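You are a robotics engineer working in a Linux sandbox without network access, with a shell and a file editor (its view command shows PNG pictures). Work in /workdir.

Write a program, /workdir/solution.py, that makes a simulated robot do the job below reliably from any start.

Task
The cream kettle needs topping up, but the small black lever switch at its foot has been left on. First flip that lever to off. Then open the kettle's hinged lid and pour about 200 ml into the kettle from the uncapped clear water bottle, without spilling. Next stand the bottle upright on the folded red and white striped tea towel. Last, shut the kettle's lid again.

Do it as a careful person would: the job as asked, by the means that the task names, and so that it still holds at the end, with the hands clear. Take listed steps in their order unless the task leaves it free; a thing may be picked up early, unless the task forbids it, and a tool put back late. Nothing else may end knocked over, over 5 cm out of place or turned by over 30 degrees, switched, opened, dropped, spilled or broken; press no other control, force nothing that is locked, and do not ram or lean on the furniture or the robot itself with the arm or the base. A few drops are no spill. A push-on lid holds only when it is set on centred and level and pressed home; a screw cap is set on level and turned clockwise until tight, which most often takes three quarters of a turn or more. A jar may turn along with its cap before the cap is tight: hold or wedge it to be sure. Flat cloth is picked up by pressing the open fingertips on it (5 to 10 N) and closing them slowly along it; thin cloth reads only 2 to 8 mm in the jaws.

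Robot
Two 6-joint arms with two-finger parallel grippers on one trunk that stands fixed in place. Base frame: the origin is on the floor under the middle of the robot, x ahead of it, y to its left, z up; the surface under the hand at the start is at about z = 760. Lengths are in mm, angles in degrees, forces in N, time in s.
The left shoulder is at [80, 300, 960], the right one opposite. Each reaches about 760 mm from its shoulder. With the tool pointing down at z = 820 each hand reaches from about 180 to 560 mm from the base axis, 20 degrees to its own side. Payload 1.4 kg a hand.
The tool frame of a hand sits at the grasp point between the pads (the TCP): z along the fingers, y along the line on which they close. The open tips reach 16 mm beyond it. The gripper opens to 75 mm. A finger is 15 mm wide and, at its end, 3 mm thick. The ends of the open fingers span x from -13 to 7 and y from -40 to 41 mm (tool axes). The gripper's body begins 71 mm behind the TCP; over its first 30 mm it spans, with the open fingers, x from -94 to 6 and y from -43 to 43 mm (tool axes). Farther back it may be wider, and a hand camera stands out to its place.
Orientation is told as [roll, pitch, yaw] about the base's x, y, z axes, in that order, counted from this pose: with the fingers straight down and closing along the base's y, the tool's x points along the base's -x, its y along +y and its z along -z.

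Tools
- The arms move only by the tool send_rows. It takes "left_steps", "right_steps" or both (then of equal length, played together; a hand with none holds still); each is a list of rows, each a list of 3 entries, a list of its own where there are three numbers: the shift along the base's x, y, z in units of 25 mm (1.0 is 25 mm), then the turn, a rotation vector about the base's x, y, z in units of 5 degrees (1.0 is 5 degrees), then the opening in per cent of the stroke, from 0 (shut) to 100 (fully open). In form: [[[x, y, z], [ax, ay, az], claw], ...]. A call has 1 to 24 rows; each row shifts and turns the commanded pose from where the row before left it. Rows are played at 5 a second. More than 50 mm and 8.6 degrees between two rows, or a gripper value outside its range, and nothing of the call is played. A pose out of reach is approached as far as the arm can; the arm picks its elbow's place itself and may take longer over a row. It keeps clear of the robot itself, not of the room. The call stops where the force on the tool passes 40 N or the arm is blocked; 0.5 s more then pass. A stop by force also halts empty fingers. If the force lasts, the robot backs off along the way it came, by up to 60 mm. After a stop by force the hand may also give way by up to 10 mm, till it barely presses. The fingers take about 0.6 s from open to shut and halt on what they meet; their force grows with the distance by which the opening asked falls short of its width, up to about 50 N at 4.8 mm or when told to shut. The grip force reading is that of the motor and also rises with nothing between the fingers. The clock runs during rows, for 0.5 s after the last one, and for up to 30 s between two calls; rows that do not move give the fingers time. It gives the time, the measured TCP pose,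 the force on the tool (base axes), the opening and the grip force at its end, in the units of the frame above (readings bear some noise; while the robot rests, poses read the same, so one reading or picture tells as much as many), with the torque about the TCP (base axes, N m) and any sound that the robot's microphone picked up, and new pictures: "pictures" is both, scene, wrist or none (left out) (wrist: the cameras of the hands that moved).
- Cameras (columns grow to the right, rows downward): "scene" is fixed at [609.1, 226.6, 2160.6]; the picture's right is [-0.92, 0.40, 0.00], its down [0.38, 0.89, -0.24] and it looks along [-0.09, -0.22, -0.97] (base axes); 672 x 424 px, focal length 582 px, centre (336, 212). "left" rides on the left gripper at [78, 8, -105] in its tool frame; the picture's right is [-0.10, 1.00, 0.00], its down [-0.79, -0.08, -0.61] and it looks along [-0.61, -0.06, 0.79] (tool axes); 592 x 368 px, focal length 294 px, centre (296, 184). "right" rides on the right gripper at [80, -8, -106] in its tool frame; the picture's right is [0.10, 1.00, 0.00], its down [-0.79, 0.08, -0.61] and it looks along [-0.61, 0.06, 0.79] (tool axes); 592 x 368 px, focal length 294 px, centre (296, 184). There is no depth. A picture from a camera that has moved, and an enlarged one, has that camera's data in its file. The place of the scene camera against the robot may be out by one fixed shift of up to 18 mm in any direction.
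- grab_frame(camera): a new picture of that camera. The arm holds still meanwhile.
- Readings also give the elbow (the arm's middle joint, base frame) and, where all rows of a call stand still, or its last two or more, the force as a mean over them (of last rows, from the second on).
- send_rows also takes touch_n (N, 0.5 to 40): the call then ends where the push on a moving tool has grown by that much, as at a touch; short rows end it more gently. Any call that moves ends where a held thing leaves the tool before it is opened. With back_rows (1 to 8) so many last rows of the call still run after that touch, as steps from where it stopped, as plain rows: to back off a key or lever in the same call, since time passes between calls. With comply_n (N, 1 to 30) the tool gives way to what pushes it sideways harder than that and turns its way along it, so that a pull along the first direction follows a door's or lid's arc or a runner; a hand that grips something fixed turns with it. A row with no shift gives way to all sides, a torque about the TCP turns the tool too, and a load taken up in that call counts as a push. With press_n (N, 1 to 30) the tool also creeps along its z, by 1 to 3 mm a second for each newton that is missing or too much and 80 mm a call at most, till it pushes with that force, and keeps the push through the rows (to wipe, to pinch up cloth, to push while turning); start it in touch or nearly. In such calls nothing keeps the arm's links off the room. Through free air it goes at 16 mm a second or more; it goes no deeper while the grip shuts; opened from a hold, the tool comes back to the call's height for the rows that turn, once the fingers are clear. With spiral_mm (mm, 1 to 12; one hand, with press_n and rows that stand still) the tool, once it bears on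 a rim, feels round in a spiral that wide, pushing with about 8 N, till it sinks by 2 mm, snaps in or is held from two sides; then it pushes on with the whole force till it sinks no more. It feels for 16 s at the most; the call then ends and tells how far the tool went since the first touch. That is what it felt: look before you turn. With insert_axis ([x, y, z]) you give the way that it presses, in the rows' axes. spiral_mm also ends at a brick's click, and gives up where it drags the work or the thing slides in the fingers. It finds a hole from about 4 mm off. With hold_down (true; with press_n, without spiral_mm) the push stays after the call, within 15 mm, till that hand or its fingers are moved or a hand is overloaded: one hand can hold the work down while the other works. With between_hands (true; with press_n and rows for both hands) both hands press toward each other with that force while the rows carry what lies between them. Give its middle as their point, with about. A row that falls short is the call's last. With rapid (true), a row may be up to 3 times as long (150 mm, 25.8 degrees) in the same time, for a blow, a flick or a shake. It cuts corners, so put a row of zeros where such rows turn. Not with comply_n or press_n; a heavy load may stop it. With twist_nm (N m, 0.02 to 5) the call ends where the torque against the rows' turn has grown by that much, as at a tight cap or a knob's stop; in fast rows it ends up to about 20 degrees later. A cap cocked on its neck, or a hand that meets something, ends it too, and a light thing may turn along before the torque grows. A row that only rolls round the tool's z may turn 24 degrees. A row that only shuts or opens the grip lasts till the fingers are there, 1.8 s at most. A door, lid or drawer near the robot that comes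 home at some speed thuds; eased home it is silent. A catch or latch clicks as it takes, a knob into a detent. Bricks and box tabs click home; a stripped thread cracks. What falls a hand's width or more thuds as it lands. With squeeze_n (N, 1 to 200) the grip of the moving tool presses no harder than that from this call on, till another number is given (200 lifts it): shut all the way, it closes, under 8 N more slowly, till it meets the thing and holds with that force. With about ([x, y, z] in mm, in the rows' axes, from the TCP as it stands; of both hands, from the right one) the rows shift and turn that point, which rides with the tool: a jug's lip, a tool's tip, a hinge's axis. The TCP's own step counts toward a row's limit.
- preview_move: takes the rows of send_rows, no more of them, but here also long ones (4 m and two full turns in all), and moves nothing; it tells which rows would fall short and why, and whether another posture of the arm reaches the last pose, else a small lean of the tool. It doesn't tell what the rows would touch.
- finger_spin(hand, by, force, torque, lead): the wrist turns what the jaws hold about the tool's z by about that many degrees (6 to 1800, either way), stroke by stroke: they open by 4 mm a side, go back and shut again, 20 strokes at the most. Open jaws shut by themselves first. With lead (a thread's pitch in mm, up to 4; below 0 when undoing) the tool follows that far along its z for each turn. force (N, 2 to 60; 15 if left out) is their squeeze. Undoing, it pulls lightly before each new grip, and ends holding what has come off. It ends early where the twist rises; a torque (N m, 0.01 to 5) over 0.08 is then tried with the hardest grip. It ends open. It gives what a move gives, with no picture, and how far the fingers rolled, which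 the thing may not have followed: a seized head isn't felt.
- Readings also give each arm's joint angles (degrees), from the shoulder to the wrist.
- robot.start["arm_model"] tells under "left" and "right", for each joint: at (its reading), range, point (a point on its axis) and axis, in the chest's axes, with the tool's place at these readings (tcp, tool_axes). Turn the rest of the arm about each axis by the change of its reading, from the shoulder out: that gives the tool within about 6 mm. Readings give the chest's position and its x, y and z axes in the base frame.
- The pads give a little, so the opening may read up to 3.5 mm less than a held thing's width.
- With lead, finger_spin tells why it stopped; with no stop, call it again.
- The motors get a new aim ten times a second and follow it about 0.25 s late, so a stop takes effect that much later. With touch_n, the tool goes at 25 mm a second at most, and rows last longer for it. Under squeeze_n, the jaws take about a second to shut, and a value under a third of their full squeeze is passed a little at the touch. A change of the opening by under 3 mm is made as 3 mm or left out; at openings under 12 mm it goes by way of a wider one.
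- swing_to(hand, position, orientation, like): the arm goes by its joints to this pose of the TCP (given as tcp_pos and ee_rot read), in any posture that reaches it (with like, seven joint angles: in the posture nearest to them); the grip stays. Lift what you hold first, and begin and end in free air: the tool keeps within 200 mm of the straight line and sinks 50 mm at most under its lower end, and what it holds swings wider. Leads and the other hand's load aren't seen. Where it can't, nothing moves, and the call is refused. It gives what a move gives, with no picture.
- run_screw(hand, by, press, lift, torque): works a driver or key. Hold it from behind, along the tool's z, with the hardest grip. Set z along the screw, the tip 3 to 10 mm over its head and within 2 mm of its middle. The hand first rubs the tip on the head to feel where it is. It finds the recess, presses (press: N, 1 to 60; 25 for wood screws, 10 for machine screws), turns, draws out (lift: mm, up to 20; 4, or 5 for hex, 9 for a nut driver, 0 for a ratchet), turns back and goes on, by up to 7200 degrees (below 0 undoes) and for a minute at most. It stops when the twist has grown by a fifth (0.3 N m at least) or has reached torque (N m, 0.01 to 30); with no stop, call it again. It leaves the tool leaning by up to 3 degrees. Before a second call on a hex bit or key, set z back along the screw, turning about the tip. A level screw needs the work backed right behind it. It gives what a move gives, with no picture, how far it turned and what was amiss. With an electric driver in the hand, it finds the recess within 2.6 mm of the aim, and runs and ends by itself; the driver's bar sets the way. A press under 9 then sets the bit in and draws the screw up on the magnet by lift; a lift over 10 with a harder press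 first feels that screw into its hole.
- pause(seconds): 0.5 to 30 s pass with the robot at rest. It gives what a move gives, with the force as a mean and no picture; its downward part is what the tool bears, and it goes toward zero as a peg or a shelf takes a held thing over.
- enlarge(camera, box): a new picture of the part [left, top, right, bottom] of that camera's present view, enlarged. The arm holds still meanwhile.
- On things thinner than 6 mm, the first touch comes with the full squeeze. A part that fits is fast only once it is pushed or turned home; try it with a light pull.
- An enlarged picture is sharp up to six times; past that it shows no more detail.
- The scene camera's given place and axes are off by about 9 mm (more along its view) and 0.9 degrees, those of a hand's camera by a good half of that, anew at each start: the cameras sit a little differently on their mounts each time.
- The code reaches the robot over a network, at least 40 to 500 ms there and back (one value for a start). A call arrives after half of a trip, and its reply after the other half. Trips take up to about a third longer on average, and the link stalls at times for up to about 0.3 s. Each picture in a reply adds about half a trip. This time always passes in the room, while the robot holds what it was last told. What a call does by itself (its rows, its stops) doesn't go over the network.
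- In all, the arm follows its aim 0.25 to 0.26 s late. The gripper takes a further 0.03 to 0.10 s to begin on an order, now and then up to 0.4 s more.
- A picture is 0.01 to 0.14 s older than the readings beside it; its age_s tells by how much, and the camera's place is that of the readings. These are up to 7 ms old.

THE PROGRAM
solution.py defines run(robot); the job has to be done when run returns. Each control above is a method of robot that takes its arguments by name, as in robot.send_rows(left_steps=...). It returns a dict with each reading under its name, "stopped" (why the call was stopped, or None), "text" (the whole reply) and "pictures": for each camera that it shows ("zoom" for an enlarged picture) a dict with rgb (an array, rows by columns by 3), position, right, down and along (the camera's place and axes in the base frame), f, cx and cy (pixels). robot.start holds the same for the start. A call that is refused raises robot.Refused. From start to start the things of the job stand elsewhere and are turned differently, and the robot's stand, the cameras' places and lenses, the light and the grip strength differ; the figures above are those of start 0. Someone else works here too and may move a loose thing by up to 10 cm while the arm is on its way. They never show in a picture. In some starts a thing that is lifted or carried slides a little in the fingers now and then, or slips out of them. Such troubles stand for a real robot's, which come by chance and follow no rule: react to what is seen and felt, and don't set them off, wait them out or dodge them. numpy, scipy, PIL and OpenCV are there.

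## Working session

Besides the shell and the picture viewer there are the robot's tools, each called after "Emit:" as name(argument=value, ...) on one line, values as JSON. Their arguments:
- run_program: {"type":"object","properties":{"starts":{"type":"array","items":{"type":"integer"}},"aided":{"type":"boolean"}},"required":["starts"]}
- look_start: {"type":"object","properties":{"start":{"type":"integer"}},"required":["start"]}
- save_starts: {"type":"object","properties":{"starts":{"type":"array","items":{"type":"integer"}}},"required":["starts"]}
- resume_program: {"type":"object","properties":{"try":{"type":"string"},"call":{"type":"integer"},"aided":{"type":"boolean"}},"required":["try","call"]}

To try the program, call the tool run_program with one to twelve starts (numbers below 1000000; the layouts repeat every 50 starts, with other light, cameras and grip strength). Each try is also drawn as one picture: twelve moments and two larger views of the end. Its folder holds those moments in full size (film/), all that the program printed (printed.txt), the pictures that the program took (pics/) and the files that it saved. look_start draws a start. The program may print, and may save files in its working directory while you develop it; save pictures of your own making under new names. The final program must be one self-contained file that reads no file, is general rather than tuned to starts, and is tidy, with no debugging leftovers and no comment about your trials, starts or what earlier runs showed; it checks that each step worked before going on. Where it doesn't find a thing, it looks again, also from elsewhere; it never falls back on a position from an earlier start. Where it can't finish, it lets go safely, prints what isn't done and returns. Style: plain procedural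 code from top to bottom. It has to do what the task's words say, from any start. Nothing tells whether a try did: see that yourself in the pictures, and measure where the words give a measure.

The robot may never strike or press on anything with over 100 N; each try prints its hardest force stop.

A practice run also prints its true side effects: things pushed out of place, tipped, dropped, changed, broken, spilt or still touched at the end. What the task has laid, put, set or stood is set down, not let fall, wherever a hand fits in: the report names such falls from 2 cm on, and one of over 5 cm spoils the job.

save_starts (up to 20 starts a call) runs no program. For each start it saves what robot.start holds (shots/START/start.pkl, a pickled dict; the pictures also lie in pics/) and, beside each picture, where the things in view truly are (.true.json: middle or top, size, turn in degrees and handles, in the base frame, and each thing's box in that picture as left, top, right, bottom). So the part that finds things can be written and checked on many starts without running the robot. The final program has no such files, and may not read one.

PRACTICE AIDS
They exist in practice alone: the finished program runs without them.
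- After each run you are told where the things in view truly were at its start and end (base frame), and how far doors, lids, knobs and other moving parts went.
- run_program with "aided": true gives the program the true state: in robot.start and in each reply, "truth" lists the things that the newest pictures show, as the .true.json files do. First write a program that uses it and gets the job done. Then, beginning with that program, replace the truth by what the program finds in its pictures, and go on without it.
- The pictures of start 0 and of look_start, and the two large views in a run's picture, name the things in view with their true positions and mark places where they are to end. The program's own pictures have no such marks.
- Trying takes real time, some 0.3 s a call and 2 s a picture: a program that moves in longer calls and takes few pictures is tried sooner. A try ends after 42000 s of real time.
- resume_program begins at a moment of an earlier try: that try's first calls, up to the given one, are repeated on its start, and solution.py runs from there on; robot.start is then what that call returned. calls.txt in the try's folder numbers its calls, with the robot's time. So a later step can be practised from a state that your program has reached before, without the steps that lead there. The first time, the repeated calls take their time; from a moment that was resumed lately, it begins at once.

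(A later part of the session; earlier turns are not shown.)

View /workdir/dev/s.png

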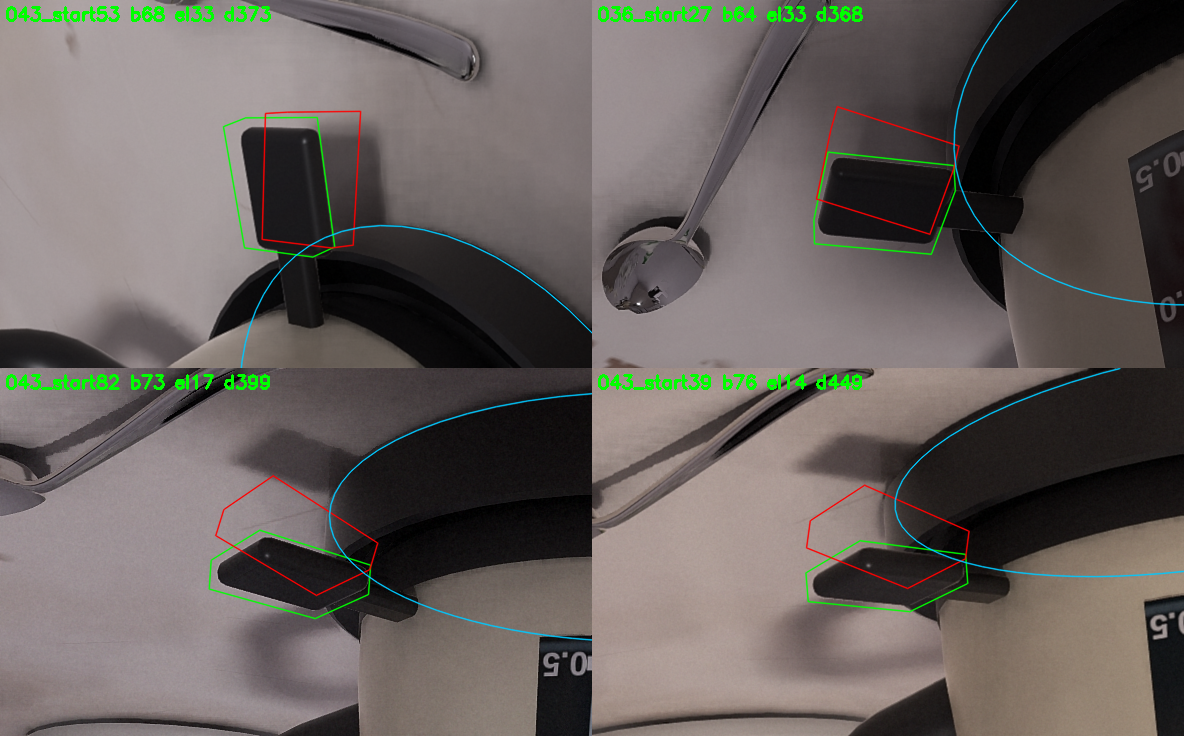

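```bash
cd /workdir/dev && wc -l parts/*.py && cat parts/a_head.py parts/b_move.py
```

```text
  273 parts/a_head.py
  106 parts/b_move.py
  313 parts/c_see.py
  117 parts/c_things.py
  356 parts/d_room.py
   66 parts/e_lever.py
  180 parts/f_lid.py
  301 parts/g_carry.py
   41 parts/h_run.py
 1753 total
"""Switch the kettle off, top it up from the bottle, stand the bottle on the towel, shut the lid.

Lengths are in mm and angles in degrees. Everything is found with the two hand cameras.
"""
import itertools

import cv2
import numpy as np
from scipy.optimize import least_squares
from scipy.sparse.csgraph import dijkstra
from scipy.spatial.transform import Rotation

TABLE = 760.0
UP = np.array([0.0, 0.0, 1.0])
NO_PUSH = np.zeros(3)

# The arms
SIDES = {"left": 1.0, "right": -1.0}
LOWEST = np.array([-148.0, -88, 2, -88, -88, -118])
HIGHEST = np.array([148.0, 118, 175, 88, 88, 118])
FRICTION_LAG = np.array([0.18, 0.43, 0.42, 0.34, 0.26, 0.29])
STIFFNESS = np.radians([80.0, 80, 80, 12, 12, 12])
BACKLASH = np.array([0.12, 0.06, 0.02, 0.02, 0.02, 0.0])
WRIST_TO_TCP = np.array([44.0, 0, 166.3])
TOOL_DOWN = np.diag([-1.0, 1, -1])
TOOL_AHEAD = np.array([[0.0, 0, 1], [0, 1, 0], [-1, 0, 0]])
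STROKE = 75.0
OUT_OF_REACH = "out of reach"

# The kettle, from the middle of its foot, with x toward the spout
RIM = 212.0
HINGE = np.array([-62.0, 0, 214])
KNOB = np.array([11.0, 0, 236.7])
LID_AJAR = 3.0
LID_LOW = 14.0
LID_RAISED = 24.0
LID_OPEN = 82.0
LEVER_BEARING = 120.0
LEVER_PIVOT = np.array([73.0, 0, 38])
LEVER_ON = 14.0
HOOK_GAP = 46.0
KNOB_GAP = 42.0

# The bottle, from the middle of its foot, and the towel
RING = 198.0
LIP = np.array([12.0, 0, 213])
BOTTLE_NEAR = 75.0
GRIPS = ((12, 102, 0), (20, 92, 2), (6, 112, 3), (28, 85, 5))  # pitch, height, cost
BOTTLE_SQUEEZES = (11, 17)  # a soft touch, then a hold that does not dent the thin plastic
TOWEL_TOP = 17.0

# Pouring, in grams or ml: what the bottle holds back at each tilt follows from its shape
WANTED = 200.0
BOTTLE_MASS = 58.0
HELD_BACK = (21, 43, 76, 116, 205, 297, 341, 381, 412, 434, 450, 473, 487, 497)
AT_TILT = (97, 95, 93, 91, 87, 83, 81, 79, 77, 75, 73, 69, 65, 59)
STILL_RUNNING = 31.0


class Unfinished(Exception):
    """The job cannot go on."""


class Slipped(Unfinished):
    """The bottle has left the hand."""


# ---------------------------------------------------------------- geometry

def rx(angle):
    c, s = np.cos(np.radians(angle)), np.sin(np.radians(angle))
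    return np.array([[1, 0, 0], [0, c, -s], [0, s, c]])


def ry(angle):
    c, s = np.cos(np.radians(angle)), np.sin(np.radians(angle))
    return np.array([[c, 0, s], [0, 1, 0], [-s, 0, c]])


def rz(angle):
    c, s = np.cos(np.radians(angle)), np.sin(np.radians(angle))
    return np.array([[c, -s, 0], [s, c, 0], [0, 0, 1]])


def turn_by(vector):
    return Rotation.from_rotvec(np.radians(vector)).as_matrix()


def turn_of(matrix):
    return np.degrees(Rotation.from_matrix(matrix).as_rotvec())


def length(v):
    return np.linalg.norm(v, axis=-1)


def unit(v):
    return v / (length(v)[..., None] + 1e-9)


def bearing(v):
    return np.degrees(np.arctan2(v[1], v[0]))


def elevation(v):
    return bearing([length(v[:2]), v[2]])


def wrapped(angle):
    return (angle + 180) % 360 - 180


def pointing(heading, pitch, roll=0.0):
    """Tool axes with the fingers along a heading, pitched below the level."""
    return rz(heading) @ ry(pitch) @ TOOL_AHEAD @ rz(roll)


def circle(radius, height, angles):
    a = np.radians(angles)
    return np.stack(np.broadcast_arrays(radius * np.cos(a), radius * np.sin(a), height), -1)


def placed(pose, points):
    return pose[0] + np.asarray(points, float) @ pose[1].T


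def within(pose, points):
    return (np.asarray(points, float) - pose[0]) @ pose[1]


def chained(outer, inner):
    return placed(outer, inner[0]), outer[1] @ inner[1]


def inverted(pose):
    return -pose[0] @ pose[1], pose[1].T


def shifted(pose, by):
    return pose[0] + by, pose[1]


def backed(pose, distance):
    return pose[0] - distance * pose[1][:, 2], pose[1]


def between(start, end, count):
    turn = turn_of(end[1] @ start[1].T)
    return [(start[0] + t * (end[0] - start[0]), turn_by(t * turn) @ start[1])
            for t in np.linspace(0, 1, count + 1)[1:]]


# ---------------------------------------------------------------- arm model

def links(arm, q):
    """The tool's pose, and the places of shoulder, elbow and the two wrist joints."""
    swing = rz(q[0])
    shoulder = arm["root"] + 20 * swing[:, 0]
    elbow = shoulder + swing @ ry(q[1]) @ [0, 0, 264.0]
    wrist = elbow + swing @ ry(q[1] + q[2] - 90) @ [245, 0, 60.0]
    bent = swing @ ry(q[1] + q[2] + q[3] - 90)
    palm = wrist + 74 * bent[:, 0]
    axes = bent @ rz(q[4]) @ TOOL_AHEAD @ rz(q[5])
    return (palm + axes @ arm["tcp"], axes), (shoulder, elbow, wrist, palm)


def forward(arm, q):
    return links(arm, q)[0]


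def inverse(arm, pose):
    """Joint angles for a tool pose; None where it is out of reach."""
    palm = pose[0] - pose[1] @ arm["tcp"] - arm["root"]
    swing = bearing(palm)
    axes = rz(-swing) @ pose[1]
    sideways = np.degrees(np.arcsin(np.clip(axes[1, 2], -1, 1)))
    pitch = bearing([axes[0, 2], -axes[2, 2]])
    roll = bearing((pointing(0, pitch) @ rx(-sideways)).T @ axes[:, 0])
    out = np.hypot(palm[0], palm[1]) - 20 - 74 * np.cos(np.radians(pitch))
    up = palm[2] + 74 * np.sin(np.radians(pitch))
    forearm = np.hypot(245, 60)
    cosine = (out ** 2 + up ** 2 - 264 ** 2 - forearm ** 2) / (2 * 264 * forearm)
    if abs(cosine) > 1:
        return None
    bend = np.arccos(cosine)
    lean = bearing([up, out]) - bearing([264 + forearm * cosine, forearm * np.sin(bend)])
    elbow = np.degrees(bend) + bearing([245, 60])
    return np.array([swing, lean, elbow, pitch + 90 - lean - elbow, sideways, roll])


def leeway(q):
    """Degrees to the nearest joint limit or to the stretched elbow."""
    if q is None:
        return -99.0
    return min((q - LOWEST).min(), (HIGHEST - q).min(), (q[2] - 22) / 2)


def joint_axes(arm, q):
    (_, axes), (_, elbow, wrist, palm) = links(arm, q)
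    across = rz(q[0])[:, 1]
    lines = np.array([UP, across, across, across, np.cross(unit(palm - wrist), across), axes[:, 2]])
    return lines, np.array([arm["root"], arm["root"] + 20 * rz(q[0])[:, 0], elbow, wrist, palm, palm])


def weight_torques(arm, q):
    """Torque in N m that the arm's own weight and its load put on each joint."""
    (tcp, axes), (shoulder, elbow, wrist, palm) = links(arm, q)
    lines, pivots = joint_axes(arm, q)
    masses = np.array([1.3, 1.0, 0.45, 0.4, 0.75, arm["load"]])
    places = np.array([(shoulder + elbow) / 2, (elbow + wrist) / 2, palm, palm + 20 * axes[:, 2],
                       palm + axes @ [15, 0, 80], tcp])
    carried = np.array([1, 2, 3, 4, 5, 5]) >= np.arange(6)[:, None]
    moments = (carried * masses) @ places - (carried @ masses)[:, None] * pivots
    return (np.cross(moments, -9.81e-3 * UP) * lines).sum(1)


def give_under(arm, q, force, point):
    """How far the joints must be commanded beyond q for the hand to push with a force at a point."""
    lines, pivots = joint_axes(arm, q)
    return (np.cross((point - pivots) / 1000, force) * lines).sum(1) / STIFFNESS


def give_to_load(arm, q, load):
    return give_under(arm, q, 9.81 * load * UP, forward(arm, q)[0])


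def misreading(arm, q):
    """How far the joints truly lie from their readings."""
    return arm["offsets"] + arm["flex"] * weight_torques(arm, q)


def joints_now(arm):
    return arm["read"] + misreading(arm, arm["read"]) + arm["slack"]


def tool_now(arm):
    return forward(arm, joints_now(arm))


def read_pose(reply, hand):
    axes = Rotation.from_euler("xyz", reply[hand + "_ee_rot"], degrees=True).as_matrix()
    return np.array(reply[hand + "_tcp_pos"], float), axes @ TOOL_DOWN


def camera_axes(picture):
    u, _, v = np.linalg.svd(np.array([picture["right"], picture["down"], picture["along"]]).T)
    return u @ v


def new_arm(robot, hand):
    """An arm as it truly is; under "told" is the arm that readings and commands stand for."""
    tool = read_pose(robot.start, hand)
    picture = robot.start["pictures"][hand]
    told = dict(root=np.array([60, 300 * SIDES[hand], 960.0]), tcp=WRIST_TO_TCP)
    arm = dict(told, told=told, hand=hand, side=SIDES[hand], home=inverse(told, tool), aim=tool, adrift=False,
               sag=np.zeros(6), way=np.zeros(6), extra=np.zeros(6), opening=STROKE, load=0.0, hold=None,
               offsets=np.zeros(6), flex=np.zeros(6), slack=np.zeros(6), skew=np.zeros(3), views=[], kettle=None,
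               mount=chained(inverted(tool), (np.array(picture["position"]), camera_axes(picture))),
               brightest=picture["rgb"].max(2), tint=None)
    take_readings(arm, robot.start)
    return arm


def take_readings(arm, reply):
    hand = arm["hand"]
    read = inverse(arm["told"], read_pose(reply, hand))
    moved = read - arm.get("read", read)
    arm["slack"] = np.clip(arm["slack"] - moved * (abs(moved) > 0.1), -BACKLASH, BACKLASH)
    arm["read"] = read
    arm["gap"] = reply[hand + "_finger_gap"]
    arm["posture"] = reply[hand + "_joint angles"]
    arm["resting"] = arm_points(arm, joints_now(arm), arm["gap"], hold=arm["hold"])


# ---------------------------------------------------------------- moving

def send(job, arm, poses, **options):
    """Play commanded poses as rows. Returns why the call was stopped, or None."""
    rows, last = [], arm["aim"]
    for pose in poses:
        rows.append([((pose[0] - last[0]) / 25).tolist(), (turn_of(pose[1] @ last[1].T) / 5).tolist(),
                     100 * arm["opening"] / STROKE])
        last = pose
    reply = job["robot"].send_rows(**{arm["hand"] + "_steps": rows}, **options)
    for each in job["arms"].values():
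        take_readings(each, reply)
    job["clicked"] |= "click" in reply["text"]
    arm["aim"] = read_pose(reply, arm["hand"]) if reply["stopped"] else last
    arm["adrift"] |= bool(reply["stopped"]) or OUT_OF_REACH in reply["text"]
    if OUT_OF_REACH in reply["text"] and not reply["stopped"]:
        command = forward(arm["told"], arm["read"] + arm["sag"] + give_to_load(arm, arm["read"], arm["load"]))
        if length(command[0] - last[0]) > 25:
            arm["aim"] = command
        return OUT_OF_REACH
    return reply["stopped"]


def confirm_aim(job, arm):
    """After rows that were stopped or fell short the command is not known exactly: give it anew as a whole."""
    if arm["adrift"]:
        angles = Rotation.from_matrix(arm["aim"][1] @ TOOL_DOWN).as_euler("xyz", degrees=True)
        take_readings(arm, job["robot"].swing_to(hand=arm["hand"], position=arm["aim"][0].tolist(),
                                                 orientation=angles.tolist(), like=arm["posture"]))
        arm["adrift"] = False


def eased(arm, commands, speed):
    """The rows, call by call, that ease in and out along a chain of joint commands."""
    fine = np.array([a + t * (b - a) for a, b in zip(commands, commands[1:]) for t in (0, .25, .5, .75)]
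                    + [commands[-1]])
    poses = [forward(arm, q) for q in fine]
    steps = [max(length(b[0] - a[0]), 5.8 * length(turn_of(b[1] @ a[1].T))) + 1e-6
             for a, b in zip(poses, poses[1:])]
    run = np.r_[0, np.cumsum(steps)]
    calls = int(np.ceil(1.5 * run[-1] / speed / 23))
    count = int(np.ceil(1.5 * run[-1] / speed / calls)) + 1
    t = np.arange(1, count + 1) / count
    marks = run[-1] * (np.arange(calls)[:, None] + t * t * (3 - 2 * t)) / calls
    return np.stack([np.interp(marks, run, column) for column in fine.T], -1)


def follow(job, arm, path, speed=40.0, push=None, load=None):
    """Move through true joint angles, with the commands ahead of the friction.

    speed is the longest row in mm; with None each posture is one row. push is the force to end with
    where the hand is in touch with something; such a move learns nothing about the joints' sag. load
    is the mass that the hand bears at the end. Returns why the move was stopped, or None.
    """
    wanted = np.array([arm["read"]] + [q - misreading(arm, q) - arm["slack"] for q in path])
    ways, way = [arm["way"]], arm["way"]
    for step in np.diff(wanted, axis=0):
        way = np.clip(way + step / 0.2, -1, 1)
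        ways.append(way)
    commands = wanted + arm["sag"] + FRICTION_LAG * np.array(ways)
    loads = np.linspace(arm["load"], arm["load"] if load is None else load, len(commands))[1:]
    commands[1:] += [give_to_load(arm, q, mass) for q, mass in zip(path, loads)]
    arm["load"] = loads[-1]
    extra = np.zeros(6) if push is None else give_under(arm, path[-1], push, forward(arm, path[-1])[0])
    commands += np.linspace(arm["extra"], extra, len(commands))
    commands[0] = inverse(arm["told"], arm["aim"])
    for rows in [commands[1:]] if speed is None else eased(arm, commands, speed):
        stopped = send(job, arm, [forward(arm["told"], q) for q in rows])
        if stopped:
            arm.update(sag=np.zeros(6), way=np.zeros(6), extra=np.zeros(6))
            return stopped
    arm["way"], arm["extra"] = way, extra
    if push is None:
        arm["sag"] = np.clip(arm["sag"] + 0.7 * (wanted[-1] - arm["read"]), -8, 8)
    return None


def solved(arm, poses):
    path = [inverse(arm, pose) for pose in poses]
    if min(map(leeway, path)) < -3:
        raise Unfinished("the %s arm cannot reach far enough" % arm["hand"])
    return path


def glide(job, arm, pose, speed=15.0, **options):
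    """Move the tool in a straight line."""
    now = tool_now(arm)
    count = 1 + int(max(length(pose[0] - now[0]) / 15, length(turn_of(pose[1] @ now[1].T)) / 5))
    return follow(job, arm, solved(arm, between(now, pose, count)), speed, **options)


def reach(job, arm, pose, speed=10.0, tolerance=1.5):
    """Glide to a pose and correct until the tool rests there. Returns whether it came near."""
    for attempt in range(6):
        now = tool_now(arm)
        miss = max(length(pose[0] - now[0]), 2 * length(turn_of(pose[1] @ now[1].T)))
        if miss < tolerance or attempt == 5 or glide(job, arm, pose, speed if attempt == 0 else 6):
            break
    return miss < tolerance + 4


def set_fingers(job, arm, opening, **options):
    arm["opening"] = opening
    send(job, arm, [arm["aim"]] * 4, **options)
```

```bash
cd /workdir/dev && cat parts/e_lever.py
```

```text
# ---------------------------------------------------------------- the lever

def hook_pose(job, style, back=0.0, height=12.0):
    """The tool with its lower fingertip under the lever's paddle, or drawn back from there."""
    askew, pitch, roll = style
    axes = pointing(LEVER_BEARING + 180 - askew, pitch, roll)
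    tip = circle(114, height, LEVER_BEARING) - back * unit(axes[:, 2] * [1, 1, 0])
    return chained(job["kettle"], (tip - axes @ [-0.5, -np.sign(roll) * HOOK_GAP / 2, 16], axes))


def plan_hook(job):
    """The arm that reaches the lever best, a pose on its way, and how it holds its hand."""
    best = -np.inf, None
    for arm, style in itertools.product(job["arms"].values(),
                                        itertools.product(range(0, 61, 10), (33,), (90, -90))):
        path = [inverse(arm, hook_pose(job, style, *place)) for place in ((45, 60), (23, 12), (0, 12), (0, 35))]
        joints = min(map(leeway, path))
        if joints > 2:
            room = min(clearance(job, arm, q, HOOK_GAP, tips=False) for q in path)
            score = min(joints, 15) + joints / 20 + min(room, 8) * 2 - abs(style[0] - 20) / 4
            best = max(best, (score, (arm, hook_pose(job, style, 45, 60), style)), key=lambda entry: entry[0])
    if best[1] is None:
        raise Unfinished("the lever is out of reach")
    return best[1]


def lever_angle(job, arm):
    """How far the lever is pressed down, as this hand sees it."""
    paddle = np.array(list(itertools.product((24, 54), (-13, 13), (-3.5, 3.5))))
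    view = look_closely(job, arm, placed(job["kettle"], circle(110, 32, LEVER_BEARING)), 45)
    base = circle(91, np.array([[0], [33]]), np.arange(0, 360, 10)).reshape(-1, 3)
    return angle_shown(job, view, lambda angle: [(LEVER_PIVOT + paddle @ ry(angle).T) @ rz(LEVER_BEARING).T],
                       np.arange(-4, LEVER_ON + 5), base)


def pinch_lever(job, arm, style):
    """Squeeze the paddle between slanted fingertips: that turns it up without tipping the light kettle."""
    set_fingers(job, arm, HOOK_GAP)
    travel(job, arm, solved(arm, [hook_pose(job, style, 45, 60)])[0])
    if reach(job, arm, hook_pose(job, style, 27, 24), 15, 2):
        for back in (23, 0):
            glide(job, arm, hook_pose(job, style, back), 8, push=NO_PUSH)
        if length(tool_now(arm)[0] - hook_pose(job, style)[0]) < 7:
            glide(job, arm, hook_pose(job, style), 10, push=2 * UP)
            job["clicked"] = False
            for force in (8, 22, 30, 40, 50, 200):
                if not job["clicked"]:
                    set_fingers(job, arm, 0, squeeze_n=force)
            glide(job, arm, hook_pose(job, style, 0, 20), 30, push=NO_PUSH)
            set_fingers(job, arm, HOOK_GAP, squeeze_n=200)
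        glide(job, arm, hook_pose(job, style, 30, 28))
    glide(job, arm, hook_pose(job, style, 45, 60))
    set_fingers(job, arm, STROKE)


def switch_off(job):
    for _ in range(3):
        arm, style = face_kettle(job, plan_hook)
        pinch_lever(job, arm, style)
        park(job, arm)
        sides = LEVER_BEARING - 75, LEVER_BEARING + 75
        if examine(job, circle(125, np.array([22, 42]), LEVER_BEARING), sides, lever_angle) < LEVER_ON / 2:
            return
    raise Unfinished("the lever stays on")
```

```bash
cd /workdir/dev && cat parts/g_carry.py parts/h_run.py
```

```text
# ---------------------------------------------------------------- planning for the bottle

def grip_of(pitch, height):
    """The bottle's pose in the hand that takes it from the side."""
    axes = pointing(0, pitch)
    return inverted((height * UP + (13 - 0.45 * pitch) * axes[:, 2], axes))


def holding(bottle, hold):
    """The tool pose that gives the held bottle this pose."""
    return chained(bottle, inverted(hold))


def standing(foot, heading, back=0.0, up=0.0):
    return foot + circle(-back, up, heading), rz(heading)


def pouring(job, way, tilt):
    """The bottle's pose at a tilt, with its lip over the kettle from 45 degrees on."""
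    heading, spin, high = way
    lip = placed(job["kettle"], [4, 0, RIM]) + circle(-24 - 2.3 * max(45 - tilt, 0), high + 0.9 * (85 - tilt), heading)
    axes = rz(heading) @ ry(tilt)
    return lip - axes @ LIP, axes @ rz(spin)


def rate(job, arm, hold, bottles, gap, floor=-np.inf):
    """How easily the bottle is held at these poses, by the joints' leeway and the room; 0 will not do."""
    path = []
    for bottle in bottles:
        path.append(inverse(arm, holding(bottle, hold)))
        if leeway(path[-1]) < max(3, floor):
            return -1.0
    room = min(clearance(job, dict(arm, hold=hold), q, gap) for q in path)
    return min(min(map(leeway, path)), 1.5 * (room - 6), 20)


def worth(rating, cost):
    """A cost lowers a rating, but never rules out what will do."""
    return max(rating - cost, rating / 20)


def best_side(job, arm, hold, foot):
    """The rating and heading of the best way to reach a bottle that stands at foot."""
    offsets = (0, 0), (0, 45), (BOTTLE_NEAR, 15)
    ratings = [(rate(job, arm, hold, [standing(foot, heading, *offset) for offset in offsets], STROKE), heading)
               for heading in range(-180, 180, 3)]
    return max(ratings, key=lambda entry: entry[0] - abs(wrapped(entry[1] - bearing(foot - arm["root"]))) / 30
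               - 99 * (entry[0] <= 0))


def best_pour(job, arm, hold):
    """The rating of the best way to pour, and its heading, the bottle's spin and the lip's height."""
    best = -1.0, None
    spout = bearing(job["kettle"][1][:, 0])
    for high, spin, heading in itertools.product((35, 47, 60, 75), (90, 105, 75, 120, 60), range(70, 291, 11)):
        cost = (high - 35) / 5 + abs(spin - 90) / 10
        for way in ((spout + heading, spin, high), (spout + heading, -spin, high)):
            if 20 - cost > best[0]:
                bottles = [pouring(job, way, tilt) for tilt in (93, 0, 75, 60, 45, 22)]
                rating = rate(dict(job, lid=LID_OPEN), arm, hold, bottles, 64, best[0] + cost)
                if rating > 0:
                    best = max(best, (worth(rating, cost), way), key=lambda entry: entry[0])
    return best


def best_foot(job, arm, hold):
    """The place nearest the towel's middle where this arm can stand the bottle: its rating and itself."""
    for shift in (0, 15, -15, 30, -30, 40, 46, 52):
        foot = job["towel"] + circle(shift, 0, bearing(job["towel"] - arm["root"]))
        rating = best_side(job, arm, hold, foot)[0]
        if rating > 2:
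            break
    return rating / (1 + abs(shift) / 15), foot


def rated_grips(job):
    """The ways to take the bottle to the towel, the best first: ratings, costs, arms and grips."""
    found = []
    for (pitch, height, cost), arm in itertools.product(GRIPS, job["arms"].values()):
        hold = grip_of(pitch, height)
        rating = best_side(job, arm, hold, job["bottle"])[0]
        if rating > 0:
            found.append((min(rating, best_foot(job, arm, hold)[0]), cost, arm, hold))
    return sorted((entry for entry in found if entry[0] > 0), key=lambda entry: -worth(*entry[:2]))


def plan_bottle(job):
    """The arm that serves best to take, pour and set down; its pose before the pour; its grip and way to pour."""
    best = 0.0, None
    for rating, cost, arm, hold in rated_grips(job):
        if worth(rating, cost) > best[0]:
            ease, way = best_pour(job, arm, hold)
            if way is not None and worth(min(rating, ease + 5), cost) > best[0]:
                best = worth(min(rating, ease + 5), cost), (arm, holding(pouring(job, way, 0), hold), (hold, way))
    if best[1] is None:
        raise Unfinished("neither arm can take the bottle, pour from it and reach the towel")
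    return best[1]


# ---------------------------------------------------------------- handling the bottle

def bottle_now(arm):
    return chained(tool_now(arm), arm["hold"])


def carry(job, arm, goal):
    """Take the bottle upright to a pose, swinging it round the shoulder, if need be farther in or higher up."""
    def polar(pose):
        offset = pose[0] - arm["root"]
        return np.array([length(offset[:2]), bearing(offset), offset[2],
                         wrapped(bearing(pose[1][:, 0]) - bearing(offset))])

    start, end = polar(bottle_now(arm)), polar(goal)
    detours = [np.array([-inward, 0, upward, 0]) for inward in (0, 50, 100, 150, -50) for upward in (0, 60, 140)]
    for first, last in sorted(itertools.product(detours, repeat=2), key=lambda pair: length(pair).sum()):
        stops = start, start + first, end + last, end
        places = np.vstack([np.linspace(a, b, 2 + int(length((b - a) * [1, 7, 1, 2]) / 20))
                            for a, b in zip(stops, stops[1:]) if any(a != b)])
        path = [inverse(arm, holding((arm["root"] + circle(out, z, swing), rz(swing + turn)), arm["hold"]))
                for out, swing, z, turn in places]
        if min(map(leeway, path)) > 0:
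            least = min(20, *(clearance(job, arm, q, arm["gap"]) - 4 for q in (path[0], path[-1])))
            if all(clearance(job, arm, q, arm["gap"]) > least for q in path):
                follow(job, arm, path[1:], 20)
                return check_hold(job, arm)
    raise Unfinished("no clear way for the bottle")


def check_hold(job, arm):
    """Make sure that the bottle is still in the hand, and see where it sits there."""
    if arm["gap"] < 45:
        arm.update(hold=None, load=0.0)
        raise Slipped("the bottle slipped out of the hand")
    pose, shown = fit_bottle(look(job, arm), chained(tool_now(arm), arm["grip"]), [5, 2, 10, 0.7, 1.2, 0])
    if shown[1] > 0.2 and shown[2] > 0.22:
        arm["hold"] = chained(inverted(tool_now(arm)), pose)


def sight_bottle(job, arm, doubt):
    """Refresh the standing bottle's place from the hand before it. Returns whether it is where it was."""
    pose, shown = fit_bottle(look(job, arm), (job["bottle"], np.eye(3)), [doubt, doubt, min(doubt, 8), 0.5, 0.5, 0])
    there = shown[1] > 0.2 and shown[2] > 0.15 and length((pose[0] - job["bottle"])[:2]) < 2 * doubt
    if there:
        job["bottle"] = pose[0]
    return there


def take_bottle(job, arm, hold):
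    """Grip the bottle from the side and lift it. Returns whether it is in the hand."""
    heading = best_side(job, arm, hold, job["bottle"])[1]
    near = holding(standing(job["bottle"], heading, BOTTLE_NEAR, 15), hold)
    posture = solved(arm, [near])[0]
    lookouts = like_first(viewpoints(job, arm, job["bottle"] + 150 * UP, 220, 450, 1000), posture)
    feet = (spot_bottle(job, arm, view) for view in tour(job, arm, lookouts, 4))
    if length(next((foot for foot in feet if foot is not None), job["bottle"] + 99)[:2] - job["bottle"][:2]) > 25:
        return False
    travel(job, arm, posture)
    if all(sight_bottle(job, arm, doubt) and reach(job, arm, holding(standing(job["bottle"], heading, back), hold))
           for back, doubt in ((62, 12), (30, 5), (0, 4))):
        for force in BOTTLE_SQUEEZES:
            set_fingers(job, arm, 0, squeeze_n=force)
        if 50 < arm["gap"] < 66:
            arm.update(hold=hold, grip=hold, load=0.48)
            reach(job, arm, holding(standing(job["bottle"], heading, 0, 45), hold), 8, 4)
            if arm["gap"] > 45:
                return True
    arm.update(hold=None, load=0.0)
    set_fingers(job, arm, STROKE, squeeze_n=200)
    glide(job, arm, near)
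    return False


def weigh(job, arm):
    """The load in grams, from how far the soft arm hangs below its command when rocked out of its friction."""
    confirm_aim(job, arm)
    middle = inverse(arm["told"], arm["aim"])
    rock = np.array([0, 2.2, -2.0, 1.5, 0, 0])
    ends, hang = (0, *(1, -1) * 4, 0), []
    for start, end in zip(ends, ends[1:]):
        shares = [*np.linspace(start, end, 7)[1:], end, end]
        send(job, arm, [forward(arm["told"], middle + share * rock) for share in shares])
        hang.append(arm["aim"][0][2] - forward(arm["told"], arm["read"])[0][2])
    q = arm["read"]
    per_gram = (forward(arm, q + give_to_load(arm, q, 0.1))[0][2] - forward(arm, q)[0][2]) / 100
    return np.mean(hang[:-1]) / per_gram


def tip(job, arm, way, tilts, speed, load=None):
    path = solved(arm, [holding(pouring(job, way, tilt), arm["hold"]) for tilt in tilts])
    return follow(job, arm, path, speed, load=load)


def pour_once(job, arm, way, water, amount):
    """Tilt the bottle as far as its shape asks for, and raise it again.

    All the flow falls within one call, so the network's delay adds nothing to it.
    """
    brink = np.interp(water, HELD_BACK, AT_TILT) - 3
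    tilt = np.interp(water - amount - STILL_RUNNING, HELD_BACK, AT_TILT)
    tilts = np.r_[brink + (tilt - brink) * np.sin(np.radians(np.arange(6, 91, 6))), [tilt] * 7, tilt - 2, tilt - 6]
    if not tip(job, arm, way, np.arange(3, 56, 4), 20):
        reach(job, arm, holding(pouring(job, way, 55), arm["hold"]), tolerance=3)
        if not tip(job, arm, way, np.linspace(55, brink, 7)[1:], 15):
            tip(job, arm, way, tilts, None, arm["load"] - amount / 1000)
    tilt = np.degrees(np.arccos(bottle_now(arm)[1][2, 2]))
    tip(job, arm, way, np.linspace(tilt, 0, 20)[1:], 30)


def weigh_empty(job, arm, pose):
    """What the empty hand seems to weigh, as near above a pose as there is room."""
    postures = [inverse(arm, shifted(pose, up * UP)) for up in (0, 50, 100, 150)]
    next(tour(job, arm, [q for q in postures if leeway(q) > 6 and clearance(job, arm, q) > 45], 1), None)
    return weigh(job, arm)


def pour(job, arm, way, tare):
    """Pour, weigh the bottle, and add what is missing."""
    before = None
    for attempt in range(4):
        reach(job, arm, holding(pouring(job, way, 0), arm["hold"]), tolerance=3)
        mass = weigh(job, arm) - tare
        check_hold(job, arm)
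        job["poured"] += 0 if before is None else before - mass
        missing, water, before = WANTED - job["poured"], mass - BOTTLE_MASS, mass
        if missing < 22 or water < 30 or attempt == 3:
            break
        arm["sag"] = arm["sag"] + give_to_load(arm, arm["read"], arm["load"] - mass / 1000)
        arm["load"] = mass / 1000
        fell_short = min(0.5 * missing - 18, 20) if attempt else 0
        pour_once(job, arm, way, water, missing + fell_short)
    if abs(missing) > 40:
        print("About %.0f ml went into the kettle instead of %.0f." % (job["poured"], WANTED))


def bring_to_kettle(job, arm, way):
    """Carry the bottle to the kettle and see with the other hand that the kettle is still there."""
    for _ in range(3):
        if way is None:
            break
        carry(job, arm, pouring(job, way, 0))
        middle = placed(job["kettle"], [0, 0, 110])
        pose = observe(job, middle, [middle], lambda job, _, view: spot_kettle(job, view, 0.3),
                       lambda sight: abs(length(sight) - 420) / 10 + abs(elevation(sight) - 20) / 2, 300, 700)
        if pose is None or length(pose[0] - job["kettle"][0]) < 20:
            return way
        job["kettle"] = pose
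        way = best_pour(job, arm, arm["hold"])[1]
    raise Unfinished("the kettle has been moved out of reach")


def fill_kettle(job):
    for _ in range(4):
        arm, (hold, way) = face_kettle(job, plan_bottle)
        tare = weigh_empty(job, arm, holding(pouring(job, way, 0), hold))
        try:
            if take_bottle(job, arm, hold):
                pour(job, arm, bring_to_kettle(job, arm, way), tare)
                return
        except Slipped:
            set_fingers(job, arm, STROKE, squeeze_n=200)
        park(job, arm)
    raise Unfinished("the bottle could not be taken")


def set_down(job, arm, foot):
    """Lower the bottle until the place bears it, let go and draw back."""
    heading = best_side(job, arm, arm["hold"], foot)[1]
    carry(job, arm, standing(foot, heading, 0, 40))
    reach(job, arm, holding(standing(foot, heading, 0, 10), arm["hold"]), tolerance=2.5)
    glide(job, arm, holding(standing(foot, heading, 0, -3), arm["hold"]), 4, push=NO_PUSH)
    glide(job, arm, holding(standing(foot, heading, 0, -3), arm["hold"]), 6, push=NO_PUSH, load=0.0)
    hold, job["bottle"] = arm["hold"], bottle_now(arm)[0]
    glide(job, arm, tool_now(arm), 6, push=NO_PUSH)
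    arm["hold"] = None
    set_fingers(job, arm, STROKE, squeeze_n=200)
    for back, up in ((35, 3), (BOTTLE_NEAR, 15)):
        glide(job, arm, holding(standing(job["bottle"], heading, back, up), hold), 8)


def stand_bottle(job):
    """Set the bottle down on the towel, and take it again with the handier arm if it stands off the middle."""
    arm = next(arm for arm in job["arms"].values() if arm["hold"] is not None)
    hold = arm["grip"]
    find(job, "towel")
    for _ in range(4):
        if arm["hold"] is not None or take_bottle(job, arm, hold):
            set_down(job, arm, best_foot(job, arm, arm["hold"])[1])
        standing_there = sight_bottle(job, arm, 10)
        park(job, arm)
        if not standing_there:
            find(job, "bottle")
        find(job, "towel")
        off_middle = length((job["bottle"] - job["towel"])[:2])
        ways = rated_grips(job) if off_middle > 28 else []
        if not ways:
            break
        _, _, arm, hold = ways[0]
    if off_middle > 50:
        raise Unfinished("the bottle does not stand on the towel")


# ---------------------------------------------------------------- the job

def new_job(robot):
    job = dict(robot=robot, arms={hand: new_arm(robot, hand) for hand in SIDES},
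               kettle=None, bottle=None, towel=None, hints=[], lid=0.0, poured=0.0, clicked=False)
    job["extent"] = (np.vstack([STAND] + [arm["resting"][0] for arm in job["arms"].values()]) @ COMPASS.T).max(0)
    for arm in job["arms"].values():
        new_view(arm, robot.start["pictures"][arm["hand"]])
    return job


def let_go(job):
    """Stand the bottle down if it is held, open the fingers and draw the hands back."""
    for arm in job["arms"].values():
        try:
            if arm["hold"] is not None:
                set_down(job, arm, job["bottle"])
            glide(job, arm, tool_now(arm), push=NO_PUSH)
            if arm["opening"] == 0:
                set_fingers(job, arm, min(arm["gap"] + 20, STROKE), squeeze_n=200)
                glide(job, arm, backed(tool_now(arm), 55))
            park(job, arm)
        except (Unfinished, job["robot"].Refused) as trouble:
            print("The %s hand is not clear: %s." % (arm["hand"], trouble))


def run(robot):
    job = new_job(robot)
    steps = [("find the kettle, the bottle and the towel", survey), ("flip the lever off", switch_off),
             ("open the lid", open_lid), ("pour the water", fill_kettle),
             ("stand the bottle on the towel", stand_bottle), ("shut the lid", shut_lid)]
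    for index, (_, step) in enumerate(steps):
        try:
            step(job)
        except (Unfinished, robot.Refused) as trouble:
            print("Stopped: %s. Not done: %s." % (trouble, "; ".join(name for name, _ in steps[index:])))
            let_go(job)
            return
    print("Done; about %.0f ml were poured." % job["poured"])
```

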